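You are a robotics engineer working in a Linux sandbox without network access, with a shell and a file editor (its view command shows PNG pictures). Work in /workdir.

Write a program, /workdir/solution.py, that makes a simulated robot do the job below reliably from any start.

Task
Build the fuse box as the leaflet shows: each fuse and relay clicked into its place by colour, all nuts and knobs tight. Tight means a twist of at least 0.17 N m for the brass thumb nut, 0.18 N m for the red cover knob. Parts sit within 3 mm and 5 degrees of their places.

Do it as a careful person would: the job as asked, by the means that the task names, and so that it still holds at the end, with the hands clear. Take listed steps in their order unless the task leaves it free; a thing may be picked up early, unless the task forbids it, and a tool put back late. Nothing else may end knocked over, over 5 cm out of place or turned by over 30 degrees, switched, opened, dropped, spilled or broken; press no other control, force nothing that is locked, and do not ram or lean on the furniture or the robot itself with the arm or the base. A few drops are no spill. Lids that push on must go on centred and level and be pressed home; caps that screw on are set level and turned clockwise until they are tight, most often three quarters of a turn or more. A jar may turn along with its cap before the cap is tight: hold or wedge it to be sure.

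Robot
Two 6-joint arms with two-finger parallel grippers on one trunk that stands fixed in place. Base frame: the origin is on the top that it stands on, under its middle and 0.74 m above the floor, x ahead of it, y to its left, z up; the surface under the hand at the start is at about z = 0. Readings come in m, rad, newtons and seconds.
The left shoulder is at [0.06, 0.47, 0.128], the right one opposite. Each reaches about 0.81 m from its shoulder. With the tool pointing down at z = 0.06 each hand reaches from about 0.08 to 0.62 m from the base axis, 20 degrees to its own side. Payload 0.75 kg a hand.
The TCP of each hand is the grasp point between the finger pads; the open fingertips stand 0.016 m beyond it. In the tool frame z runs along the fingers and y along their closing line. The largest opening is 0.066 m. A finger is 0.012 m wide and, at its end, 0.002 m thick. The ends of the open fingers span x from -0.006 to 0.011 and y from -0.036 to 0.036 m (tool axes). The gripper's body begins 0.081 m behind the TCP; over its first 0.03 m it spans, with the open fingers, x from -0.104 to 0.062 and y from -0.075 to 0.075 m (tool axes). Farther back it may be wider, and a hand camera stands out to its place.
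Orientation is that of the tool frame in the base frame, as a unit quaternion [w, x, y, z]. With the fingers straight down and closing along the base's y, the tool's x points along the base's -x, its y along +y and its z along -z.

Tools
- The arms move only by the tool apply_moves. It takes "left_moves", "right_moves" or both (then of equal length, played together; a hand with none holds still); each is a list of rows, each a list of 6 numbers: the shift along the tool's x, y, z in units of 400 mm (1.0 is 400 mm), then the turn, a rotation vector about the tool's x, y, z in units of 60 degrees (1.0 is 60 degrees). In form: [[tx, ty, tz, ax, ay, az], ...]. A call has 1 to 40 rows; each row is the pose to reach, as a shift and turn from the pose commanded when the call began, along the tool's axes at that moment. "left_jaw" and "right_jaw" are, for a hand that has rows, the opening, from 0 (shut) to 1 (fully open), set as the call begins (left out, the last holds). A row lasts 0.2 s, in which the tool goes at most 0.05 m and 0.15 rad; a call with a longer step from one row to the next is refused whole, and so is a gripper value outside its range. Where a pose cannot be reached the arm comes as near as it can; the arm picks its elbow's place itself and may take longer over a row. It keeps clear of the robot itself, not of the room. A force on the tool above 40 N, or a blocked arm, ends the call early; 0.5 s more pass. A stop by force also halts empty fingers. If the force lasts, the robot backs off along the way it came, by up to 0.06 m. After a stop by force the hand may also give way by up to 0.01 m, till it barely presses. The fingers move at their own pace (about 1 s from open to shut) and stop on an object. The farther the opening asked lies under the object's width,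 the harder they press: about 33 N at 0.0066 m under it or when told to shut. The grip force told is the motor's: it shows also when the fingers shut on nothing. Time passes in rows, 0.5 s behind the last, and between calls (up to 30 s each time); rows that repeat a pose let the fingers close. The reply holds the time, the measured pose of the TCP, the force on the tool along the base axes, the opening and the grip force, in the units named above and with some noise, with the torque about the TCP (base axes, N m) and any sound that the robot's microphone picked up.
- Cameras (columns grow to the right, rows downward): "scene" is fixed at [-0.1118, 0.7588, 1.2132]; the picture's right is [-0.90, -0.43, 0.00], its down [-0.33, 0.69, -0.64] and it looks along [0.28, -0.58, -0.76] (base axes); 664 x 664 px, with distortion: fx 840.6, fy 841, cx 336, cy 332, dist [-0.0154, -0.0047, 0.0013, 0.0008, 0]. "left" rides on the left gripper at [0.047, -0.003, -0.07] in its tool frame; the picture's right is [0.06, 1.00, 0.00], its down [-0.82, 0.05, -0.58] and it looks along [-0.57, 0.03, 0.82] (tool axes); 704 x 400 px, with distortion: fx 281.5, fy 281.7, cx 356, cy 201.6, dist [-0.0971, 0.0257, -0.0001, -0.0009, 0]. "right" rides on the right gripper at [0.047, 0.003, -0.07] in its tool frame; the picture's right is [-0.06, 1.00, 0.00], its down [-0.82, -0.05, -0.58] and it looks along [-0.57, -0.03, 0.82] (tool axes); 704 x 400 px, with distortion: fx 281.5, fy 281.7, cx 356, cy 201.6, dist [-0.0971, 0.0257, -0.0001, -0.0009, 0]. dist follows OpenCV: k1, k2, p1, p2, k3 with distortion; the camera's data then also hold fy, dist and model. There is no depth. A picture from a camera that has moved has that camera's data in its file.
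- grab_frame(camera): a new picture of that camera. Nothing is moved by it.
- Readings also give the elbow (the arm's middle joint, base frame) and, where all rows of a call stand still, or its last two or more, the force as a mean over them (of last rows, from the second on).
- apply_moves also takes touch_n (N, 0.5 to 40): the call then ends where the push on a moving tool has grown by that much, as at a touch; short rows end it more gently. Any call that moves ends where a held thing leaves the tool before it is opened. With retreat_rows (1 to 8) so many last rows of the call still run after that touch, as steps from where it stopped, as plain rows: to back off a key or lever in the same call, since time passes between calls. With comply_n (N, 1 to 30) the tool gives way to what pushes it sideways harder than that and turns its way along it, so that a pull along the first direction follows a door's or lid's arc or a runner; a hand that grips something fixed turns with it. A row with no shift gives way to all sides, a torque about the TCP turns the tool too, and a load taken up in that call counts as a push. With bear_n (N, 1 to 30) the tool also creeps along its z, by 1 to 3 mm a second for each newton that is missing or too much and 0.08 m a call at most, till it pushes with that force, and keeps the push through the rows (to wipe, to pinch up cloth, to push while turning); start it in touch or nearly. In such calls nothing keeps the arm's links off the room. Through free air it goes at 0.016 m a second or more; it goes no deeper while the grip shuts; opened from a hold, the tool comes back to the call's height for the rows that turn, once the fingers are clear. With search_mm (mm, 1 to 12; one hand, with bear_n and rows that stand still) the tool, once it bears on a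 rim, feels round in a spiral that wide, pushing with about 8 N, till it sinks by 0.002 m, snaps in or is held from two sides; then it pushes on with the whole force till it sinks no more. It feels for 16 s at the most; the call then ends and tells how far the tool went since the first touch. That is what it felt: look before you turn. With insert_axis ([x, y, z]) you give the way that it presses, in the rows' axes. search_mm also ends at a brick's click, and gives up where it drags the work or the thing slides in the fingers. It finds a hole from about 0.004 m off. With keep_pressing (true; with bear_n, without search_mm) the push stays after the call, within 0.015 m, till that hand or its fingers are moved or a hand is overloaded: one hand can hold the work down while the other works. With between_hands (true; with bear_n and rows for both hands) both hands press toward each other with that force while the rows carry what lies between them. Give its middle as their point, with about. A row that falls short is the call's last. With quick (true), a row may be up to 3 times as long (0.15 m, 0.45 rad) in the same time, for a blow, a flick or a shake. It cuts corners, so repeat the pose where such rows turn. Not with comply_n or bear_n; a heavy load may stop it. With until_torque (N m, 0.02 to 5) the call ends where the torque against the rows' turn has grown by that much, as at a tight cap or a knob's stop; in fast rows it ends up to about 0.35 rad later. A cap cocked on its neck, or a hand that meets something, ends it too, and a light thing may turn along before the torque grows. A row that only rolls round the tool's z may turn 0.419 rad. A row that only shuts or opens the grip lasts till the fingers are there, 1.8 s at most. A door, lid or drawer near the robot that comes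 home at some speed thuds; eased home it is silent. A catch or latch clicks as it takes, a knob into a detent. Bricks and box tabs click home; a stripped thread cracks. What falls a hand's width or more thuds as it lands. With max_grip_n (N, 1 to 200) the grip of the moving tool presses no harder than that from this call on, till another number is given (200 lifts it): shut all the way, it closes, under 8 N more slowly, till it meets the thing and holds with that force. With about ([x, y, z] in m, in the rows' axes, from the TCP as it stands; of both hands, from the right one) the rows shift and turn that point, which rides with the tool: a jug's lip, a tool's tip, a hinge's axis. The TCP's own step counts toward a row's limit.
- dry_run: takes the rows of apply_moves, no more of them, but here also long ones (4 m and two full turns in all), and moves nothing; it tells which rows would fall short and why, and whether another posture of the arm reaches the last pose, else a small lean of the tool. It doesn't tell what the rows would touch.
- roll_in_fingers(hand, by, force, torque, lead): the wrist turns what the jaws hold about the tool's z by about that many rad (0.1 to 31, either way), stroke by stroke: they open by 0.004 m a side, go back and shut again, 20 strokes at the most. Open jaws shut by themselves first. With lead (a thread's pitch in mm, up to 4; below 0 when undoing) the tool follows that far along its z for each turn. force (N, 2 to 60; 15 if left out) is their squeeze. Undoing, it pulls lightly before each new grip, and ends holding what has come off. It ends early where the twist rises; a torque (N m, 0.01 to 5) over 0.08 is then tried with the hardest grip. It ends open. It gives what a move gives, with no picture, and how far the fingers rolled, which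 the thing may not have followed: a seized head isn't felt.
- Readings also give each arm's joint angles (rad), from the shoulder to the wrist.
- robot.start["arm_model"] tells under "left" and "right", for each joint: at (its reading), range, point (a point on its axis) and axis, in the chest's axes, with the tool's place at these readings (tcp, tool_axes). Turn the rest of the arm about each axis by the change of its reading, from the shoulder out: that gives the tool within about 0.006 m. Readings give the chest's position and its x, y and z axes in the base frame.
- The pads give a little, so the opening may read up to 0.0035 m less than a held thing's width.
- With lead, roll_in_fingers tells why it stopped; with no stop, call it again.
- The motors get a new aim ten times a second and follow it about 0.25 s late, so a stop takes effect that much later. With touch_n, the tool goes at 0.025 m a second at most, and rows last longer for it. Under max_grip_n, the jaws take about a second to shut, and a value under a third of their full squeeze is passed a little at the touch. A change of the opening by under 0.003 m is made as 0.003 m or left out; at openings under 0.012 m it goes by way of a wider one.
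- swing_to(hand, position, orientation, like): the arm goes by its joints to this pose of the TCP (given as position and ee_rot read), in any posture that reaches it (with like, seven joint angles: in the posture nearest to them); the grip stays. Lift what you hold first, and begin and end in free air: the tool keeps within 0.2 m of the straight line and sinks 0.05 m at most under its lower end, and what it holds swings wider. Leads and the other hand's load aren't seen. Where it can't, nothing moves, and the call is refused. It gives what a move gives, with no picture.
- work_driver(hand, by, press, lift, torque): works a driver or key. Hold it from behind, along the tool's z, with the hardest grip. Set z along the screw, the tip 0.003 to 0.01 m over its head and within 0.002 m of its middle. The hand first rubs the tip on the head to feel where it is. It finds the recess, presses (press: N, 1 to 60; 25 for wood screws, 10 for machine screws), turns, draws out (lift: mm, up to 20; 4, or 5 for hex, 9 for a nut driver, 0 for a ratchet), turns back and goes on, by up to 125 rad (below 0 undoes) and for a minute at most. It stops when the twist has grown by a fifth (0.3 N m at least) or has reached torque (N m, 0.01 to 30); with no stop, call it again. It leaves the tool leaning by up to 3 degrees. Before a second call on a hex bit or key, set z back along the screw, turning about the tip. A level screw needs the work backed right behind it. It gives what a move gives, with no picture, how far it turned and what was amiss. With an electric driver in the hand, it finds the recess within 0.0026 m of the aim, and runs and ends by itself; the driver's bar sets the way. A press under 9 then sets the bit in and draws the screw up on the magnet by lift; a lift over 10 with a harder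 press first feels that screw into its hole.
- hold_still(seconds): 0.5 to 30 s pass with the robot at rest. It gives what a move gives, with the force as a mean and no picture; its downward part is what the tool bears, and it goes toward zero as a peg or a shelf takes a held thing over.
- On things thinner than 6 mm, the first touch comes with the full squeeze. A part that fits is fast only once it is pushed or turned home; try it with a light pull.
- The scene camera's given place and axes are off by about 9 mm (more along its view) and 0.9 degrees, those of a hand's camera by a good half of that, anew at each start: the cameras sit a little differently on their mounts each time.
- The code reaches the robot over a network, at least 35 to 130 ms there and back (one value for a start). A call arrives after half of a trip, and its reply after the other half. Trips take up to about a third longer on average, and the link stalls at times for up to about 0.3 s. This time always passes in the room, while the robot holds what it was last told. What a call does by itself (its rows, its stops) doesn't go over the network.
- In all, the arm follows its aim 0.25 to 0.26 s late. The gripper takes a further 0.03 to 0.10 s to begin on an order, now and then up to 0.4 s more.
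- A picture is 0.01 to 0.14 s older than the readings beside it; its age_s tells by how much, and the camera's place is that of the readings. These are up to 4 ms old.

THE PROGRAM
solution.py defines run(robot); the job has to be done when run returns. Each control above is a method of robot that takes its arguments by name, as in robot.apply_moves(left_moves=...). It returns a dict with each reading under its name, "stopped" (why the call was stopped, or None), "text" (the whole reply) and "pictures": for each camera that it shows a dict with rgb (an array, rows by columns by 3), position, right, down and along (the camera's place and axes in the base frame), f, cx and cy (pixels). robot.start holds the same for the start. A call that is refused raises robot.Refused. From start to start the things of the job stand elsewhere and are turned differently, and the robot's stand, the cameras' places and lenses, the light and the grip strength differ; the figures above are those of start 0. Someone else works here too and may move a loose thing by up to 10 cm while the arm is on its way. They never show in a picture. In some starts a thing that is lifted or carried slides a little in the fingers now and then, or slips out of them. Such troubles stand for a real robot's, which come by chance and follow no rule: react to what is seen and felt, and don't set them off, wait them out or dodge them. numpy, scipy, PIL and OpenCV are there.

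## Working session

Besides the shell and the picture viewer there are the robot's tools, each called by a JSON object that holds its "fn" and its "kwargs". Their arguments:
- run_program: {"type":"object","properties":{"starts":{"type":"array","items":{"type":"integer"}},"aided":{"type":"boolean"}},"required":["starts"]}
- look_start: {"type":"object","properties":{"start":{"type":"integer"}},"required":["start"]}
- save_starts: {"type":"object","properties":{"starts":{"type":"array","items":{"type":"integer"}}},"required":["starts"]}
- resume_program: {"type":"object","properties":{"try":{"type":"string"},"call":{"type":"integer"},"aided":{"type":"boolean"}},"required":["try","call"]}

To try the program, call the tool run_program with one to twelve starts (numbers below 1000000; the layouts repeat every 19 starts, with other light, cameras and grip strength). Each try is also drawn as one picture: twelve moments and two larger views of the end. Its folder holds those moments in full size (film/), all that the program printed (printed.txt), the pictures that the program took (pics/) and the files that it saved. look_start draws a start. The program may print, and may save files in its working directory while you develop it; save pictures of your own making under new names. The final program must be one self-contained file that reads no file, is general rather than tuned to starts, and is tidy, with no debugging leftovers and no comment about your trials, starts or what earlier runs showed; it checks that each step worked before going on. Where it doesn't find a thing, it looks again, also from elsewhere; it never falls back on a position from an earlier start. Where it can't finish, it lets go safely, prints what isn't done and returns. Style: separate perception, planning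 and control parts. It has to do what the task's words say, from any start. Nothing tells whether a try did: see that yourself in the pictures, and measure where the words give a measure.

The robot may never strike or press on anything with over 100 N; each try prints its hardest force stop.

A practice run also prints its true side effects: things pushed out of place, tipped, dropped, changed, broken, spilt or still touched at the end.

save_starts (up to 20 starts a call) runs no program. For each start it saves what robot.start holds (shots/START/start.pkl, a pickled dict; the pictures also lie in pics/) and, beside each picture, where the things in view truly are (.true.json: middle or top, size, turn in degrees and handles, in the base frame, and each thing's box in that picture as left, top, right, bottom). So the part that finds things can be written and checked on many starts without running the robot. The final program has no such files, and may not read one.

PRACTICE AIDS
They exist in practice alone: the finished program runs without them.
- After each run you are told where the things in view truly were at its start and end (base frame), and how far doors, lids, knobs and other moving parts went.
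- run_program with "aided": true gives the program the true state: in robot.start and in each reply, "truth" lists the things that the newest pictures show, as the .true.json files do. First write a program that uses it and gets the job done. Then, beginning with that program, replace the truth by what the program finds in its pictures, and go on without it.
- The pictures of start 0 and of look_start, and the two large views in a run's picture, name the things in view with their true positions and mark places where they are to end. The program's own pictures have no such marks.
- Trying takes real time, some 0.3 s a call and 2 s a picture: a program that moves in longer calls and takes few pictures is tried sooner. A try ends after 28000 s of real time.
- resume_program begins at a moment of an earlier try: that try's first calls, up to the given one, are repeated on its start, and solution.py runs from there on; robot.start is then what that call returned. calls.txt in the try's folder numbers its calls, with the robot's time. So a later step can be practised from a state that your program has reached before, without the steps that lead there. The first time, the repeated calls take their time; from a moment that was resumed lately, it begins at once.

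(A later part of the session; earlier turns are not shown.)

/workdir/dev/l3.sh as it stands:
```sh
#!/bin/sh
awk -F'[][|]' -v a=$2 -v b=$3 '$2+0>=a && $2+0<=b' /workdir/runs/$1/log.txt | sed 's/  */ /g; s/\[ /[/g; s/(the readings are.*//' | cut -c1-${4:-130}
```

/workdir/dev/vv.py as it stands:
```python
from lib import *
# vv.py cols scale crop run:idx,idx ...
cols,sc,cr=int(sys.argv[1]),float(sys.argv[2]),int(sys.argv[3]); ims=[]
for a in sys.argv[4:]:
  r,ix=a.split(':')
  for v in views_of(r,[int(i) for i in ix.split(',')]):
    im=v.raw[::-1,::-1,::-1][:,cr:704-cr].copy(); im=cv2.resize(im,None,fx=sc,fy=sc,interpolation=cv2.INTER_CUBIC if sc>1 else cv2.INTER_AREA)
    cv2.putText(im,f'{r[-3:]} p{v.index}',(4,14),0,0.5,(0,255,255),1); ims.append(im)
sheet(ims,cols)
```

{"fn": "run_program", "kwargs": {"starts": [130,131,132,133,134,135,136,137,138,139,140,141], "aided": true}}

```text
start 130: the program ran to its end; ended at 1877 s after 968 calls; force stops 0; side effects: none; picture: runs/023_start130/film.png
truly, at the start (base frame, m): fuse box body middle [0.31, -0.124, 0.039], turned -83.0 degrees; main fuse middle [0.377, 0.073, 0.014], turned -87.0 degrees; flat washer middle [0.35, 0.129, 0.007], turned -84.0 degrees; flat washer middle [0.408, 0.13, 0.007], turned -95.0 degrees; clear cover middle [0.172, 0.186, 0.026], turned -107.0 degrees; red blade fuse middle [0.225, -0.492, 0.022], turned -90.0 degrees; yellow blade fuse middle [0.225, -0.352, 0.022], turned -90.0 degrees; green blade fuse middle [0.225, -0.548, 0.022], turned -90.0 degrees; orange blade fuse middle [0.225, -0.408, 0.022], turned -90.0 degrees; yellow blade fuse middle [0.225, -0.436, 0.022], turned -90.0 degrees; red blade fuse middle [0.225, -0.38, 0.022],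 turned -90.0 degrees; orange blade fuse middle [0.225, -0.52, 0.022], turned -90.0 degrees; green blade fuse middle [0.225, -0.464, 0.022], turned -90.0 degrees; grey power relay middle [0.295, -0.479, 0.024], turned -90.0 degrees; blue power relay middle [0.295, -0.363, 0.024], turned -90.0 degrees; blue power relay middle [0.295, -0.537, 0.024], turned -90.0 degrees
truly, at the end (base frame, m): fuse box body middle [0.298, -0.124, 0.039], turned -86.0 degrees; main fuse middle [0.27, -0.197, 0.041], turned -86.0 degrees; flat washer middle [0.245, -0.199, 0.04], turned -109.0 degrees; flat washer middle [0.295, -0.195, 0.04], turned -109.0 degrees; clear cover middle [0.265, -0.127, 0.056], turned -86.0 degrees; red blade fuse middle [0.24, -0.126, 0.03], turned -86.0 degrees; yellow blade fuse middle [0.235, -0.066, 0.03], turned -86.0 degrees; green blade fuse middle [0.242, -0.156, 0.03], turned -86.0 degrees; orange blade fuse middle [0.238, -0.096, 0.03], turned -86.0 degrees; yellow blade fuse middle [0.239, -0.111, 0.03], turned -86.0 degrees; red blade fuse middle [0.234, -0.051, 0.03], turned -86.0 degrees; orange blade fuse middle [0.241, -0.141, 0.03], turned -86.0 degrees; green blade fuse middle [0.236, -0.081, 0.03], turned -86.0 degrees; grey power relay middle [0.285, -0.052, 0.032], turned -86.0 degrees; blue power relay middle [0.287, -0.084, 0.032], turned -86.0 degrees; blue power relay middle [0.289, -0.116, 0.032], turned -86.0 degrees
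done 20 time 1877

start 131: the program ran to its end; ended at 1801 s after 939 calls; force stops 0; side effects: none; picture: runs/023_start131/film.png
truly, at the start (base frame, m): fuse box body middle [0.297, -0.072, 0.039], turned -84.0 degrees; main fuse middle [0.38, 0.166, 0.014], turned -88.0 degrees; flat washer middle [0.358, 0.231, 0.007], turned -76.0 degrees; flat washer middle [0.402, 0.215, 0.016], turned -90.0 degrees; clear cover middle [0.234, 0.246, 0.026], turned -87.0 degrees; red blade fuse middle [0.225, -0.392, 0.022], turned -90.0 degrees; yellow blade fuse middle [0.225, -0.252, 0.022], turned -90.0 degrees; green blade fuse middle [0.225, -0.448, 0.022], turned -90.0 degrees; orange blade fuse middle [0.225, -0.308, 0.022], turned -90.0 degrees; yellow blade fuse middle [0.225, -0.336, 0.022], turned -90.0 degrees; red blade fuse middle [0.225, -0.28, 0.022], turned -90.0 degrees; orange blade fuse middle [0.225, -0.42, 0.022], turned -90.0 degrees; green blade fuse middle [0.225, -0.364, 0.022], turned -90.0 degrees; grey power relay middle [0.295, -0.379, 0.024], turned -90.0 degrees; blue power relay middle [0.295, -0.263, 0.024], turned -90.0 degrees; blue power relay middle [0.295, -0.437, 0.024], turned -90.0 degrees
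truly, at the end (base frame, m): fuse box body middle [0.286, -0.075, 0.039], turned -87.0 degrees; main fuse middle [0.257, -0.147, 0.041], turned -87.0 degrees; clear cover middle [0.253, -0.076, 0.056], turned -87.0 degrees; red blade fuse middle [0.229, -0.076, 0.03], turned -87.0 degrees; yellow blade fuse middle [0.225, -0.016, 0.03], turned -87.0 degrees; green blade fuse middle [0.23, -0.106, 0.03], turned -87.0 degrees; orange blade fuse middle [0.226, -0.046, 0.03], turned -87.0 degrees; yellow blade fuse middle [0.227, -0.061, 0.03], turned -87.0 degrees; red blade fuse middle [0.224, -0.001, 0.03], turned -87.0 degrees; orange blade fuse middle [0.229, -0.091, 0.03], turned -87.0 degrees; green blade fuse middle [0.226, -0.031, 0.03], turned -87.0 degrees; grey power relay middle [0.274, -0.003, 0.032], turned -87.0 degrees; blue power relay middle [0.276, -0.035, 0.032], turned -87.0 degrees; blue power relay middle [0.278, -0.067, 0.032], turned -87.0 degrees; white power relay middle [0.279, -0.099, 0.033], turned -87.0 degrees; brass thumb nut middle [0.231, -0.149, 0.048], turned -93.0 degrees
done 20 time 1800

start 132: the program ran to its end; ended at 1983 s after 1002 calls; force stops 0; side effects: none; picture: runs/023_start132/film.png
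truly, at the start (base frame, m): fuse box body middle [0.314, -0.179, 0.039], turned -105.0 degrees; main fuse middle [0.38, 0.06, 0.014], turned -87.0 degrees; flat washer middle [0.352, 0.098, 0.007], turned -82.0 degrees; flat washer middle [0.402, 0.115, 0.016], turned -90.0 degrees; clear cover middle [0.178, 0.168, 0.026], turned -61.0 degrees; red blade fuse middle [0.225, -0.492, 0.022], turned -90.0 degrees; yellow blade fuse middle [0.225, -0.352, 0.022], turned -90.0 degrees; green blade fuse middle [0.225, -0.548, 0.022], turned -90.0 degrees; orange blade fuse middle [0.225, -0.408, 0.022], turned -90.0 degrees; yellow blade fuse middle [0.225, -0.436, 0.022], turned -90.0 degrees; red blade fuse middle [0.225, -0.38, 0.022], turned -90.0 degrees; orange blade fuse middle [0.225, -0.52, 0.022], turned -90.0 degrees; green blade fuse middle [0.225, -0.464, 0.022], turned -90.0 degrees; grey power relay middle [0.295, -0.479, 0.024], turned -90.0 degrees; blue power relay middle [0.295, -0.363, 0.024], turned -90.0 degrees; blue power relay middle [0.295, -0.537, 0.024], turned -90.0 degrees
truly, at the end (base frame, m): fuse box body middle [0.299, -0.186, 0.039], turned -108.0 degrees; main fuse middle [0.246, -0.243, 0.041], turned -108.0 degrees; flat washer middle [0.269, -0.251, 0.04], turned -131.0 degrees; clear cover middle [0.267, -0.175, 0.056], turned -108.0 degrees; red blade fuse middle [0.244, -0.166, 0.03], turned -108.0 degrees; yellow blade fuse middle [0.263, -0.109, 0.03], turned -108.0 degrees; green blade fuse middle [0.236, -0.195, 0.031], turned -108.0 degrees; orange blade fuse middle [0.254, -0.138, 0.03], turned -108.0 degrees; yellow blade fuse middle [0.25, -0.152, 0.03], turned -108.0 degrees; red blade fuse middle [0.267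, -0.095, 0.03], turned -108.0 degrees; orange blade fuse middle [0.24, -0.181, 0.03], turned -108.0 degrees; green blade fuse middle [0.259, -0.124, 0.03], turned -108.0 degrees; grey power relay middle [0.313, -0.114, 0.032], turned -108.0 degrees; blue power relay middle [0.303, -0.145, 0.032], turned -108.0 degrees; blue power relay middle [0.294, -0.175, 0.033], turned -108.0 degrees; white power relay middle [0.284, -0.206, 0.032], turned -108.0 degrees
part 4 (brass nut): the brass nut is not where it was
done 20 time 1983

start 133: the program ran to its end; ended at 1933 s after 979 calls; force stops 0; side effects: none; picture: runs/023_start133/film.png
truly, at the start (base frame, m): fuse box body middle [0.268, -0.143, 0.039], turned -63.0 degrees; main fuse middle [0.38, 0.068, 0.014], turned -89.0 degrees; flat washer middle [0.358, 0.115, 0.016], turned -90.0 degrees; flat washer middle [0.402, 0.115, 0.016], turned -90.0 degrees; clear cover middle [0.181, 0.175, 0.026], turned -88.0 degrees; red blade fuse middle [0.225, -0.492, 0.022], turned -90.0 degrees; yellow blade fuse middle [0.225, -0.352, 0.022], turned -90.0 degrees; green blade fuse middle [0.225, -0.548, 0.022], turned -90.0 degrees; orange blade fuse middle [0.225, -0.408, 0.022], turned -90.0 degrees; yellow blade fuse middle [0.225, -0.436, 0.022], turned -90.0 degrees; red blade fuse middle [0.225, -0.38, 0.022], turned -90.0 degrees; orange blade fuse middle [0.225, -0.52, 0.022], turned -90.0 degrees; green blade fuse middle [0.225, -0.464, 0.022], turned -90.0 degrees; grey power relay middle [0.295, -0.479, 0.024], turned -90.0 degrees; blue power relay middle [0.295, -0.363, 0.024], turned -90.0 degrees; blue power relay middle [0.295, -0.537, 0.024], turned -90.0 degrees
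truly, at the end (base frame, m): fuse box body middle [0.257, -0.153, 0.039], turned -67.0 degrees; main fuse middle [0.254, -0.232, 0.041], turned -67.0 degrees; flat washer middle [0.277, -0.222, 0.04], turned -47.0 degrees; clear cover middle [0.226, -0.166, 0.056], turned -67.0 degrees; red blade fuse middle [0.203, -0.174, 0.03], turned -67.0 degrees; yellow blade fuse middle [0.179, -0.119, 0.03], turned -67.0 degrees; green blade fuse middle [0.214, -0.202, 0.03], turned -67.0 degrees; orange blade fuse middle [0.191, -0.146, 0.03], turned -67.0 degrees; yellow blade fuse middle [0.197, -0.16, 0.03], turned -67.0 degrees; red blade fuse middle [0.174, -0.105, 0.03], turned -67.0 degrees; orange blade fuse middle [0.208, -0.188, 0.03], turned -67.0 degrees; green blade fuse middle [0.185, -0.132, 0.03], turned -67.0 degrees; grey power relay middle [0.221, -0.09, 0.032], turned -67.0 degrees; blue power relay middle [0.234, -0.119, 0.032], turned -67.0 degrees; blue power relay middle [0.246, -0.149, 0.032], turned -67.0 degrees; white power relay middle [0.259, -0.178, 0.032], turned -67.0 degrees
part 3 (washer): it does not show in the fingers
done 20 time 1933

start 134: the program ran to its end; ended at 1751 s after 866 calls; force stops 0; side effects: none; picture: runs/023_start134/film.png
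truly, at the start (base frame, m): fuse box body middle [0.247, -0.114, 0.039], turned -93.0 degrees; main fuse middle [0.375, 0.067, 0.014], turned -90.0 degrees; flat washer middle [0.368, 0.134, 0.007], turned -88.0 degrees; flat washer middle [0.404, 0.127, 0.012], turned -87.0 degrees; clear cover middle [0.151, 0.178, 0.026], turned -103.0 degrees; red blade fuse middle [0.225, -0.492, 0.022], turned -90.0 degrees; yellow blade fuse middle [0.225, -0.352, 0.022], turned -90.0 degrees; green blade fuse middle [0.225, -0.548, 0.022], turned -90.0 degrees; orange blade fuse middle [0.225, -0.408, 0.022], turned -90.0 degrees; yellow blade fuse middle [0.225, -0.436, 0.022], turned -90.0 degrees; red blade fuse middle [0.225, -0.38, 0.022], turned -90.0 degrees; orange blade fuse middle [0.225, -0.52, 0.022], turned -90.0 degrees; green blade fuse middle [0.225, -0.464, 0.022], turned -90.0 degrees; grey power relay middle [0.295, -0.479, 0.024], turned -90.0 degrees; blue power relay middle [0.295, -0.363, 0.024], turned -90.0 degrees; blue power relay middle [0.295, -0.537, 0.024], turned -90.0 degrees
truly, at the end (base frame, m): fuse box body middle [0.236, -0.123, 0.039], turned -98.0 degrees; main fuse middle [0.193, -0.188, 0.041], turned -98.0 degrees; clear cover middle [0.203, -0.118, 0.056], turned -98.0 degrees; red blade fuse middle [0.178, -0.113, 0.03], turned -98.0 degrees; yellow blade fuse middle [0.186, -0.054, 0.03], turned -98.0 degrees; green blade fuse middle [0.175, -0.143, 0.03], turned -98.0 degrees; orange blade fuse middle [0.182, -0.083, 0.03], turned -98.0 degrees; yellow blade fuse middle [0.18, -0.098, 0.03], turned -98.0 degrees; red blade fuse middle [0.189, -0.039, 0.03], turned -98.0 degrees; orange blade fuse middle [0.176,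 -0.128, 0.03], turned -98.0 degrees; green blade fuse middle [0.184, -0.068, 0.03], turned -98.0 degrees; grey power relay middle [0.238, -0.05, 0.032], turned -98.0 degrees; blue power relay middle [0.233, -0.082, 0.032], turned -98.0 degrees; blue power relay middle [0.229, -0.113, 0.032], turned -98.0 degrees; white power relay middle [0.224, -0.145, 0.032], turned -98.0 degrees; brass thumb nut middle [0.167, -0.185, 0.048], turned -90.0 degrees
done 20 time 1751

start 135: the program ran to its end; ended at 1404 s after 596 calls; force stops 0; side effects: fb fuse7 is still touched; picture: runs/023_start135/film.png
truly, at the start (base frame, m): fuse box body middle [0.182, -0.123, 0.039], turned -77.0 degrees; main fuse middle [0.384, 0.112, 0.014], turned -80.0 degrees; flat washer middle [0.356, 0.153, 0.012], turned -78.0 degrees; flat washer middle [0.404, 0.184, 0.007], turned -92.0 degrees; clear cover middle [0.127, 0.221, 0.026], turned -73.0 degrees; red blade fuse middle [0.225, -0.442, 0.022], turned -90.0 degrees; yellow blade fuse middle [0.225, -0.302, 0.022], turned -90.0 degrees; green blade fuse middle [0.225, -0.498, 0.022], turned -90.0 degrees; orange blade fuse middle [0.225, -0.358, 0.022], turned -90.0 degrees; yellow blade fuse middle [0.225, -0.386, 0.022], turned -90.0 degrees; red blade fuse middle [0.225, -0.33, 0.022], turned -90.0 degrees; orange blade fuse middle [0.225, -0.47, 0.022], turned -90.0 degrees; green blade fuse middle [0.225, -0.414, 0.022], turned -90.0 degrees; grey power relay middle [0.295, -0.429, 0.024], turned -90.0 degrees; blue power relay middle [0.295, -0.313, 0.024], turned -90.0 degrees; blue power relay middle [0.295, -0.487, 0.024], turned -90.0 degrees
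truly, at the end (base frame, m): fuse box body middle [0.177, -0.13, 0.039], turned -81.0 degrees; main fuse middle [0.155, -0.205, 0.041], turned -81.0 degrees; flat washer middle [0.18, -0.201, 0.04], turned -85.0 degrees; flat washer middle [0.13, -0.21, 0.04], turned -103.0 degrees; clear cover middle [0.127, 0.221, 0.026], turned -73.0 degrees; red blade fuse middle [0.225, -0.442, 0.022], turned -90.0 degrees; yellow blade fuse middle [0.109, -0.079, 0.03], turned -81.0 degrees; green blade fuse middle [0.225, -0.498, 0.022], turned -90.0 degrees; orange blade fuse middle [0.225, -0.358, 0.022], turned -90.0 degrees; yellow blade fuse middle [0.225, -0.386, 0.022], turned -90.0 degrees; red blade fuse middle [0.106, -0.064, 0.03], turned -81.0 degrees; orange blade fuse middle [0.225, -0.47, 0.022], turned -90.0 degrees; green blade fuse middle [0.365, -0.442, 0.188], turned 0.0 degrees; grey power relay middle [0.157, -0.06, 0.032], turned -81.0 degrees; blue power relay middle [0.162, -0.092, 0.032], turned -81.0 degrees; blue power relay middle [0.167, -0.123, 0.032], turned -81.0 degrees
part 12 (green fuse): the green fuse is not where it was
part 12 (green fuse): there is no room to lay it down
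part 12 (green fuse): there is no room to lay it down
part 12 (green fuse): there is no room to lay it down
part 12 (green fuse): there is no room to lay it down
part 12 (green fuse): there is no room to lay it down
done 11 time 1404

start 136: the program ran to its end; ended at 1959 s after 980 calls; force stops 0; side effects: none; picture: runs/023_start136/film.png
truly, at the start (base frame, m): fuse box body middle [0.33, -0.132, 0.039], turned -101.0 degrees; main fuse middle [0.385, 0.059, 0.014], turned -92.0 degrees; flat washer middle [0.358, 0.095, 0.007], turned -89.0 degrees; flat washer middle [0.397, 0.096, 0.007], turned -87.0 degrees; clear cover middle [0.197, 0.176, 0.026], turned -85.0 degrees; red blade fuse middle [0.225, -0.492, 0.022], turned -90.0 degrees; yellow blade fuse middle [0.225, -0.352, 0.022], turned -90.0 degrees; green blade fuse middle [0.225, -0.548, 0.022], turned -90.0 degrees; orange blade fuse middle [0.225, -0.408, 0.022], turned -90.0 degrees; yellow blade fuse middle [0.225, -0.436, 0.022], turned -90.0 degrees; red blade fuse middle [0.225, -0.38, 0.022], turned -90.0 degrees; orange blade fuse middle [0.225, -0.52, 0.022], turned -90.0 degrees; green blade fuse middle [0.225, -0.464, 0.022], turned -90.0 degrees; grey power relay middle [0.295, -0.479, 0.024], turned -90.0 degrees; blue power relay middle [0.295, -0.363, 0.024], turned -90.0 degrees; blue power relay middle [0.295, -0.537, 0.024], turned -90.0 degrees
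truly, at the end (base frame, m): fuse box body middle [0.309, -0.143, 0.039], turned -104.0 degrees; main fuse middle [0.259, -0.205, 0.041], turned -105.0 degrees; flat washer middle [0.284, -0.21, 0.04], turned -128.0 degrees; clear cover middle [0.276, -0.136, 0.056], turned -103.0 degrees; red blade fuse middle [0.253, -0.128, 0.03], turned -104.0 degrees; yellow blade fuse middle [0.267, -0.069, 0.03], turned -104.0 degrees; green blade fuse middle [0.245, -0.157, 0.03], turned -104.0 degrees; orange blade fuse middle [0.26, -0.099, 0.03], turned -104.0 degrees; yellow blade fuse middle [0.256, -0.113, 0.03], turned -104.0 degrees; red blade fuse middle [0.27, -0.055, 0.03], turned -104.0 degrees; orange blade fuse middle [0.249, -0.142, 0.03], turned -104.0 degrees; green blade fuse middle [0.263, -0.084, 0.03], turned -104.0 degrees; grey power relay middle [0.318, -0.071, 0.032], turned -104.0 degrees; blue power relay middle [0.311, -0.102, 0.032], turned -104.0 degrees; blue power relay middle [0.302, -0.133, 0.032], turned -104.0 degrees; white power relay middle [0.295, -0.164, 0.032], turned -104.0 degrees
part 3 (washer): the washer is not where it was
done 20 time 1959

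start 137: the program ran to its end; ended at 1796 s after 936 calls; force stops 0; side effects: none; picture: runs/023_start137/film.png
truly, at the start (base frame, m): fuse box body middle [0.199, -0.106, 0.039], turned -70.0 degrees; main fuse middle [0.381, 0.119, 0.014], turned -90.0 degrees; flat washer middle [0.358, 0.165, 0.016], turned -90.0 degrees; flat washer middle [0.402, 0.165, 0.016], turned -90.0 degrees; clear cover middle [0.127, 0.205, 0.026], turned -122.0 degrees; red blade fuse middle [0.225, -0.442, 0.022], turned -90.0 degrees; yellow blade fuse middle [0.225, -0.302, 0.022], turned -90.0 degrees; green blade fuse middle [0.225, -0.498, 0.022], turned -90.0 degrees; orange blade fuse middle [0.225, -0.358, 0.022], turned -90.0 degrees; yellow blade fuse middle [0.225, -0.386, 0.022], turned -90.0 degrees; red blade fuse middle [0.225, -0.33, 0.022], turned -90.0 degrees; orange blade fuse middle [0.225, -0.47, 0.022], turned -90.0 degrees; green blade fuse middle [0.225, -0.414, 0.022], turned -90.0 degrees; grey power relay middle [0.295, -0.429, 0.024], turned -90.0 degrees; blue power relay middle [0.295, -0.313, 0.024], turned -90.0 degrees; blue power relay middle [0.295, -0.487, 0.024], turned -90.0 degrees
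truly, at the end (base frame, m): fuse box body middle [0.199, -0.107, 0.039], turned -77.0 degrees; clear cover middle [0.166, -0.114, 0.056], turned -77.0 degrees; red blade fuse middle [0.141, -0.119, 0.03], turned -77.0 degrees; yellow blade fuse middle [0.127, -0.061, 0.03], turned -77.0 degrees; green blade fuse middle [0.149, -0.148, 0.03], turned -77.0 degrees; orange blade fuse middle [0.134, -0.09, 0.03], turned -77.0 degrees; yellow blade fuse middle [0.138, -0.104, 0.03], turned -77.0 degrees; red blade fuse middle [0.125, -0.046, 0.03], turned -77.0 degrees; orange blade fuse middle [0.145, -0.133, 0.03], turned -77.0 degrees; green blade fuse middle [0.131, -0.075, 0.03], turned -77.0 degrees; grey power relay middle [0.174, -0.039, 0.032], turned -77.0 degrees; blue power relay middle [0.182, -0.07, 0.032], turned -77.0 degrees; blue power relay middle [0.189, -0.101, 0.032], turned -77.0 degrees; red cover knob middle [0.191, -0.222, 0.072], turned -166.0 degrees; red cover knob middle [0.14, -0.008, 0.072], turned -99.0 degrees; leaflet middle [0.559, -0.152, 0.133], turned -79.0 degrees
done 20 time 1796

start 138: the program ran to its end; ended at 1858 s after 967 calls; force stops 0; side effects: none; picture: runs/023_start138/film.png
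truly, at the start (base frame, m): fuse box body middle [0.22, -0.151, 0.039], turned -97.0 degrees; main fuse middle [0.378, 0.078, 0.014], turned -88.0 degrees; flat washer middle [0.349, 0.155, 0.007], turned -93.0 degrees; flat washer middle [0.414, 0.13, 0.007], turned -89.0 degrees; clear cover middle [0.192, 0.201, 0.026], turned -105.0 degrees; red blade fuse middle [0.225, -0.492, 0.022], turned -90.0 degrees; yellow blade fuse middle [0.225, -0.352, 0.022], turned -90.0 degrees; green blade fuse middle [0.225, -0.548, 0.022], turned -90.0 degrees; orange blade fuse middle [0.225, -0.408, 0.022], turned -90.0 degrees; yellow blade fuse middle [0.225, -0.436, 0.022], turned -90.0 degrees; red blade fuse middle [0.225, -0.38, 0.022], turned -90.0 degrees; orange blade fuse middle [0.225, -0.52, 0.022], turned -90.0 degrees; green blade fuse middle [0.225, -0.464, 0.022], turned -90.0 degrees; grey power relay middle [0.295, -0.479, 0.024], turned -90.0 degrees; blue power relay middle [0.295, -0.363, 0.024], turned -90.0 degrees; blue power relay middle [0.295, -0.537, 0.024], turned -90.0 degrees
truly, at the end (base frame, m): fuse box body middle [0.21, -0.16, 0.039], turned -102.0 degrees; main fuse middle [0.163, -0.221, 0.041], turned -102.0 degrees; clear cover middle [0.178, -0.153, 0.056], turned -102.0 degrees; red blade fuse middle [0.155, -0.145, 0.03], turned -102.0 degrees; yellow blade fuse middle [0.167, -0.087, 0.03], turned -102.0 degrees; green blade fuse middle [0.147, -0.175, 0.03], turned -102.0 degrees; orange blade fuse middle [0.161, -0.116, 0.03], turned -102.0 degrees; yellow blade fuse middle [0.157, -0.131, 0.03], turned -102.0 degrees; red blade fuse middle [0.17, -0.072, 0.03], turned -102.0 degrees; orange blade fuse middle [0.151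, -0.16, 0.03], turned -102.0 degrees; green blade fuse middle [0.164, -0.102, 0.03], turned -102.0 degrees; grey power relay middle [0.218, -0.087, 0.032], turned -102.0 degrees; blue power relay middle [0.211, -0.118, 0.032], turned -102.0 degrees; blue power relay middle [0.205, -0.15, 0.032], turned -102.0 degrees; white power relay middle [0.198, -0.181, 0.032], turned -102.0 degrees; brass thumb nut middle [0.137, -0.216, 0.048], turned -93.0 degrees
part 17 (green fuse): stopped in row 9 (right hand): the arm was blocked (arm near the robot's body); the commanded pose is now the measured one
done 20 time 1858

start 139: the program ran to its end; ended at 1849 s after 939 calls; force stops 0; side effects: none; picture: runs/023_start139/film.png
truly, at the start (base frame, m): fuse box body middle [0.327, -0.153, 0.039], turned -93.0 degrees; main fuse middle [0.38, 0.06, 0.014], turned -90.0 degrees; flat washer middle [0.36, 0.102, 0.012], turned -101.0 degrees; flat washer middle [0.412, 0.13, 0.007], turned -92.0 degrees; clear cover middle [0.195, 0.195, 0.026], turned -70.0 degrees; red blade fuse middle [0.225, -0.492, 0.022], turned -90.0 degrees; yellow blade fuse middle [0.225, -0.352, 0.022], turned -90.0 degrees; green blade fuse middle [0.225, -0.548, 0.022], turned -90.0 degrees; orange blade fuse middle [0.225, -0.408, 0.022], turned -90.0 degrees; yellow blade fuse middle [0.225, -0.436, 0.022], turned -90.0 degrees; red blade fuse middle [0.225, -0.38, 0.022], turned -90.0 degrees; orange blade fuse middle [0.225, -0.52, 0.022], turned -90.0 degrees; green blade fuse middle [0.225, -0.464, 0.022], turned -90.0 degrees; grey power relay middle [0.295, -0.479, 0.024], turned -90.0 degrees; blue power relay middle [0.295, -0.363, 0.024], turned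 -90.0 degrees; blue power relay middle [0.295, -0.537, 0.024], turned -90.0 degrees
truly, at the end (base frame, m): fuse box body middle [0.309, -0.163, 0.039], turned -95.0 degrees; main fuse middle [0.269, -0.23, 0.041], turned -96.0 degrees; flat washer middle [0.294, -0.233, 0.04], turned -129.0 degrees; clear cover middle [0.275, -0.16, 0.056], turned -95.0 degrees; red blade fuse middle [0.251, -0.156, 0.03], turned -95.0 degrees; yellow blade fuse middle [0.257, -0.096, 0.03], turned -95.0 degrees; green blade fuse middle [0.248, -0.186, 0.03], turned -95.0 degrees; orange blade fuse middle [0.254, -0.126, 0.03], turned -95.0 degrees; yellow blade fuse middle [0.253, -0.141, 0.03], turned -95.0 degrees; red blade fuse middle [0.258, -0.081, 0.03], turned -95.0 degrees; orange blade fuse middle [0.25, -0.171, 0.03], turned -95.0 degrees; green blade fuse middle [0.255, -0.111, 0.03], turned -95.0 degrees; grey power relay middle [0.308, -0.09, 0.032], turned -95.0 degrees; blue power relay middle [0.305, -0.122, 0.032], turned -95.0 degrees; blue power relay middle [0.301, -0.154, 0.032], turned -95.0 degrees; white power relay middle [0.299, -0.186, 0.032], turned -95.0 degrees
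done 20 time 1848

start 140: the program ran to its end; ended at 2258 s after 1107 calls; force stops 0; side effects: none; picture: runs/023_start140/film.png
truly, at the start (base frame, m): fuse box body middle [0.27, -0.063, 0.039], turned -90.0 degrees; main fuse middle [0.374, 0.171, 0.014], turned -87.0 degrees; flat washer middle [0.358, 0.215, 0.016], turned -90.0 degrees; flat washer middle [0.402, 0.215, 0.016], turned -90.0 degrees; clear cover middle [0.245, 0.252, 0.026], turned -86.0 degrees; red blade fuse middle [0.225, -0.392, 0.022], turned -90.0 degrees; yellow blade fuse middle [0.225, -0.252, 0.022], turned -90.0 degrees; green blade fuse middle [0.225, -0.448, 0.022], turned -90.0 degrees; orange blade fuse middle [0.225, -0.308, 0.022], turned -90.0 degrees; yellow blade fuse middle [0.225, -0.336, 0.022], turned -90.0 degrees; red blade fuse middle [0.225, -0.28, 0.022], turned -90.0 degrees; orange blade fuse middle [0.225, -0.42, 0.022], turned -90.0 degrees; green blade fuse middle [0.225, -0.364, 0.022], turned -90.0 degrees; grey power relay middle [0.295, -0.379, 0.024], turned -90.0 degrees; blue power relay middle [0.295, -0.263, 0.024], turned -90.0 degrees; blue power relay middle [0.295, -0.437, 0.024], turned -90.0 degrees
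truly, at the end (base frame, m): fuse box body middle [0.258, -0.067, 0.039], turned -93.0 degrees; main fuse middle [0.22, -0.135, 0.041], turned -94.0 degrees; clear cover middle [0.224, -0.065, 0.056], turned -93.0 degrees; red blade fuse middle [0.2, -0.062, 0.03], turned -93.0 degrees; yellow blade fuse middle [0.204, -0.002, 0.03], turned -93.0 degrees; green blade fuse middle [0.199, -0.092, 0.03], turned -93.0 degrees; orange blade fuse middle [0.202, -0.032, 0.03], turned -93.0 degrees; yellow blade fuse middle [0.2, -0.047, 0.03], turned -93.0 degrees; red blade fuse middle [0.205, 0.013, 0.03], turned -93.0 degrees; orange blade fuse middle [0.199, -0.077, 0.03], turned -93.0 degrees; green blade fuse middle [0.203, -0.017, 0.03], turned -93.0 degrees; grey power relay middle [0.254, 0.006, 0.032], turned -93.0 degrees; blue power relay middle [0.252, -0.026, 0.032], turned -93.0 degrees; blue power relay middle [0.25, -0.058, 0.032], turned -93.0 degrees; white power relay middle [0.248, -0.09, 0.032], turned -93.0 degrees; brass thumb nut middle [0.194, -0.135, 0.048], turned -79.0 degrees
part 4 (brass nut): stopped in row 9 (left hand): the held thing left the tool; the commanded pose is now the measured one
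part 4 (brass nut): the brass nut is not where it was
part 4 (brass nut): the fingers missed the brass nut
part 18 (cover): stopped in row 4 (left hand): the held thing left the tool; the commanded pose is now the measured one
done 20 time 2258

start 141: the program ran to its end; ended at 2031 s after 984 calls; force stops 0; side effects: none; picture: runs/023_start141/film.png
truly, at the start (base frame, m): fuse box body middle [0.329, -0.138, 0.039], turned -77.0 degrees; main fuse middle [0.38, 0.06, 0.014], turned -90.0 degrees; flat washer middle [0.368, 0.098, 0.007], turned -80.0 degrees; flat washer middle [0.402, 0.115, 0.016], turned -90.0 degrees; clear cover middle [0.196, 0.165, 0.026], turned -99.0 degrees; red blade fuse middle [0.225, -0.492, 0.022], turned -90.0 degrees; yellow blade fuse middle [0.225, -0.352, 0.022], turned -90.0 degrees; green blade fuse middle [0.225, -0.548, 0.022], turned -90.0 degrees; orange blade fuse middle [0.225, -0.408, 0.022], turned -90.0 degrees; yellow blade fuse middle [0.225, -0.436, 0.022], turned -90.0 degrees; red blade fuse middle [0.225, -0.38, 0.022], turned -90.0 degrees; orange blade fuse middle [0.225, -0.52, 0.022], turned -90.0 degrees; green blade fuse middle [0.225, -0.464, 0.022], turned -90.0 degrees; grey power relay middle [0.295, -0.479, 0.024], turned -90.0 degrees; blue power relay middle [0.295, -0.363, 0.024], turned -90.0 degrees; blue power relay middle [0.295, -0.537, 0.024], turned -90.0 degrees
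truly, at the end (base frame, m): fuse box body middle [0.316, -0.144, 0.039], turned -80.0 degrees; main fuse middle [0.296, -0.219, 0.041], turned -80.0 degrees; flat washer middle [0.271, -0.224, 0.04], turned -82.0 degrees; flat washer middle [0.321, -0.215, 0.04], turned -103.0 degrees; clear cover middle [0.283, -0.151, 0.056], turned -80.0 degrees; red blade fuse middle [0.259, -0.152, 0.03], turned -80.0 degrees; yellow blade fuse middle [0.248, -0.093, 0.03], turned -80.0 degrees; green blade fuse middle [0.264, -0.182, 0.03], turned -80.0 degrees; orange blade fuse middle [0.254, -0.123, 0.03], turned -80.0 degrees; yellow blade fuse middle [0.256, -0.138, 0.03], turned -80.0 degrees; red blade fuse middle [0.245, -0.079, 0.03], turned -80.0 degrees; orange blade fuse middle [0.262, -0.167, 0.03], turned -80.0 degrees; green blade fuse middle [0.251, -0.108, 0.03], turned -80.0 degrees; grey power relay middle [0.295, -0.074, 0.032], turned -80.0 degrees; blue power relay middle [0.301, -0.106, 0.032], turned -80.0 degrees; blue power relay middle [0.306, -0.137, 0.032], turned -80.0 degrees
part 2 (washer): the fingers missed the washer
done 20 time 2031
```

```bash
cd /workdir; grep leaflet runs/023_start137/log.txt; grep -n SETBACK runs/023_start135/log.txt runs/023_start138/log.txt | cut -c1-150; cat dev/l2.sh
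```

```text
[56|p26|159s] leaflet 20.922829
[56|p26|159s] leaflet [ 472. -160.    0.    0.    0.   14.]
runs/023_start135/log.txt:304:[549|p84|1103s] SETBACK part 12 (green fuse) the green fuse is not where it was
runs/023_start135/log.txt:314:[575|p93|1193s] SETBACK part 12 (green fuse) there is no room to lay it down
runs/023_start135/log.txt:317:[579|p94|1233s] SETBACK part 12 (green fuse) there is no room to lay it down
runs/023_start135/log.txt:320:[583|p95|1267s] SETBACK part 12 (green fuse) there is no room to lay it down
runs/023_start135/log.txt:323:[587|p96|1302s] SETBACK part 12 (green fuse) there is no room to lay it down
runs/023_start135/log.txt:326:[591|p97|1336s] SETBACK part 12 (green fuse) there is no room to lay it down
runs/023_start138/log.txt:382:[697|p93|1352s] SETBACK part 17 (green fuse) stopped in row 9 (right hand): the arm was blocked (arm near the robot's bo
#!/bin/sh
# l2.sh RUN from to : compact recovery log
awk -F'[][|]' -v a=$2 -v b=$3 '$2+0>=a && $2+0<=b' /workdir/runs/$1/log.txt | grep -av "settled\|CHECKPOINT\|find box\|look over\|   < apply_moves stopped\|  box \|dipped\|stroke\|  nut " | sed 's/  */ /g; s/\[ /[/g; s/(the readings are.*//; s/\([0-9][0-9]\)\.[0-9]*/\1/g' | cut -c1-${4:-130}
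```

```bash
cd /workdir; dev/l2.sh 023_start135 540 580 150; echo; dev/l3.sh 023_start138 686 720 170 | cut -c1-170
```

```text
[542|p83|1091s] in [-0.6 0.1 6.1 0.1 0.3 0.1] [1.4, 0.9, 11]
[543|p83|1093s] < apply_moves None {'heard': 'snap'}
[543|p83|1093s] press 23 [1.7, 3.4, 16] [-0.29 -0.35 0.32]
[547|p83|1098s] STEP part 12 (green fuse) right 0.0 180
[549|p84|1103s] locate green fuse [221 -411 16 0. -0. -90] [-0.22 0.23 0.02] 28 0.49
[549|p84|1103s] SETBACK part 12 (green fuse) the green fuse is not where it was
[559|p88|1127s] discovered green fuse [220 -412 27] [-0. -0. -1.] 146 0.69 70
[565|p91|1156s] discovered green fuse [220 -412 27] [0. -0.02 -1. ] 119 0.57 39
[569|p93|1182s] locate green fuse [220 -412 38 -162 -74 -139] [0.13 -0.2 0.03] 67 0.63
[569|p93|1182s] RIGHTING [0.01 -0.02 -1. ] right -90 -20 0.039
[569|p93|1182s] room 2.0
[574|p93|1191s] grasp green fuse tips [0.17 -0.23 -0.41] w 0.0279 33
[575|p93|1193s] SETBACK part 12 (green fuse) there is no room to lay it down
[579|p94|1233s] SETBACK part 12 (green fuse) there is no room to lay it down

[687|p93|1335s] settled 4 [-0.3 0.21 -0.34] [-0.3 1.04 0. -0.47 -0.78 -0.94 0.3 1.68 0. -0.8 1.2 -0.26]
[688|p93|1336s] dipped [0.2 0.3 8.5 0.1 0.9 -0.1] [-1.1, -1.1, -0.7]
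[689|p93|1338s] in [-0. 0.4 6.3 0. 0.1 0.1] [0.2, 2.0, 6.3]
[690|p93|1341s] press 23 [2.0, 1.2, 19.4] [-0.37 0.18 3.51]
[691|p93|1343s] < apply_moves None {'heard': 'snap'}
[691|p93|1343s] press 29 [1.0, 4.5, 22.9] [-0.17 0.05 -0.7 ]
[695|p93|1349s] CHECKPOINT 695 part 17 (green fuse)
[695|p93|1349s] STEP part 17 (green fuse) right 0.0 180.0
[696|p93|1351s] < apply_moves stopped in row 9 (right hand): the arm was blocked (arm near the robot's body); the commanded pose is now the measured one {}
[697|p93|1352s] SETBACK part 17 (green fuse) stopped in row 9 (right hand): the arm was blocked (arm near the robot's body); the commanded pose is now the measured one
[697|p93|1352s] CHECKPOINT 697 setback
[701|p94|1358s] find box [180. -156.5 0.3 0.2 0.2 -100.7] 637 0.76
[701|p94|1358s] STEP part 17 (green fuse) right 0.0 180.0
[703|p95|1366s] locate green fuse [227.7 -548.9 15.9 0. 0. -90.1] [0.3 0.42 -0.06] 53 0.91
[703|p95|1366s] room 12.9
[706|p95|1371s] settled 0 [-0.04 0.25 -0.45] [-0.3 1.04 0. -0.47 -0.78 -0.94 0.3 1.68 0. -0.8 1.2 -0.26]
[708|p95|1374s] grasp green fuse tips [-0.92 -0.4 -0.22] w 0.0278 33.2
[711|p96|1381s] hold [-0.6 -0. -0. -0.2 -0.1 0.2] 50 0.85
[711|p96|1381s] box [179.6 -156.9 0.1 0.4 -0. -100.6] [0.4 -0.3 0.1] 289 0.76
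[714|p96|1386s] settled 1 [-0.23 0.38 0.19] [-0.3 1.04 0. -0.27 -0.78 -0.94 0.3 1.68 0. -0.8 1.2 -0.26]
[715|p96|1387s] dipped [-0.9 0.4 10.2 0.3 0.9 0. ] [0.7, 2.7, 3.7]
[716|p96|1389s] in [0.1 0.7 7.4 0.1 0.2 0.3] [0.1, 0.8, 8.9]
[717|p96|1391s] press 23 [0.6, 1.0, 17.1] [-0.49 0.26 4.9 ]
[718|p96|1393s] < apply_moves None {'heard': 'snap'}
[718|p96|1393s] press 29 [0.7, 3.1, 19.9] [-0.03 0.18 -0.56]
```

```bash
cd /workdir/dev; python3 vv.py 3 0.66 0 023_start135:84,87,89,90,91,93
```

```text
(no output)
```

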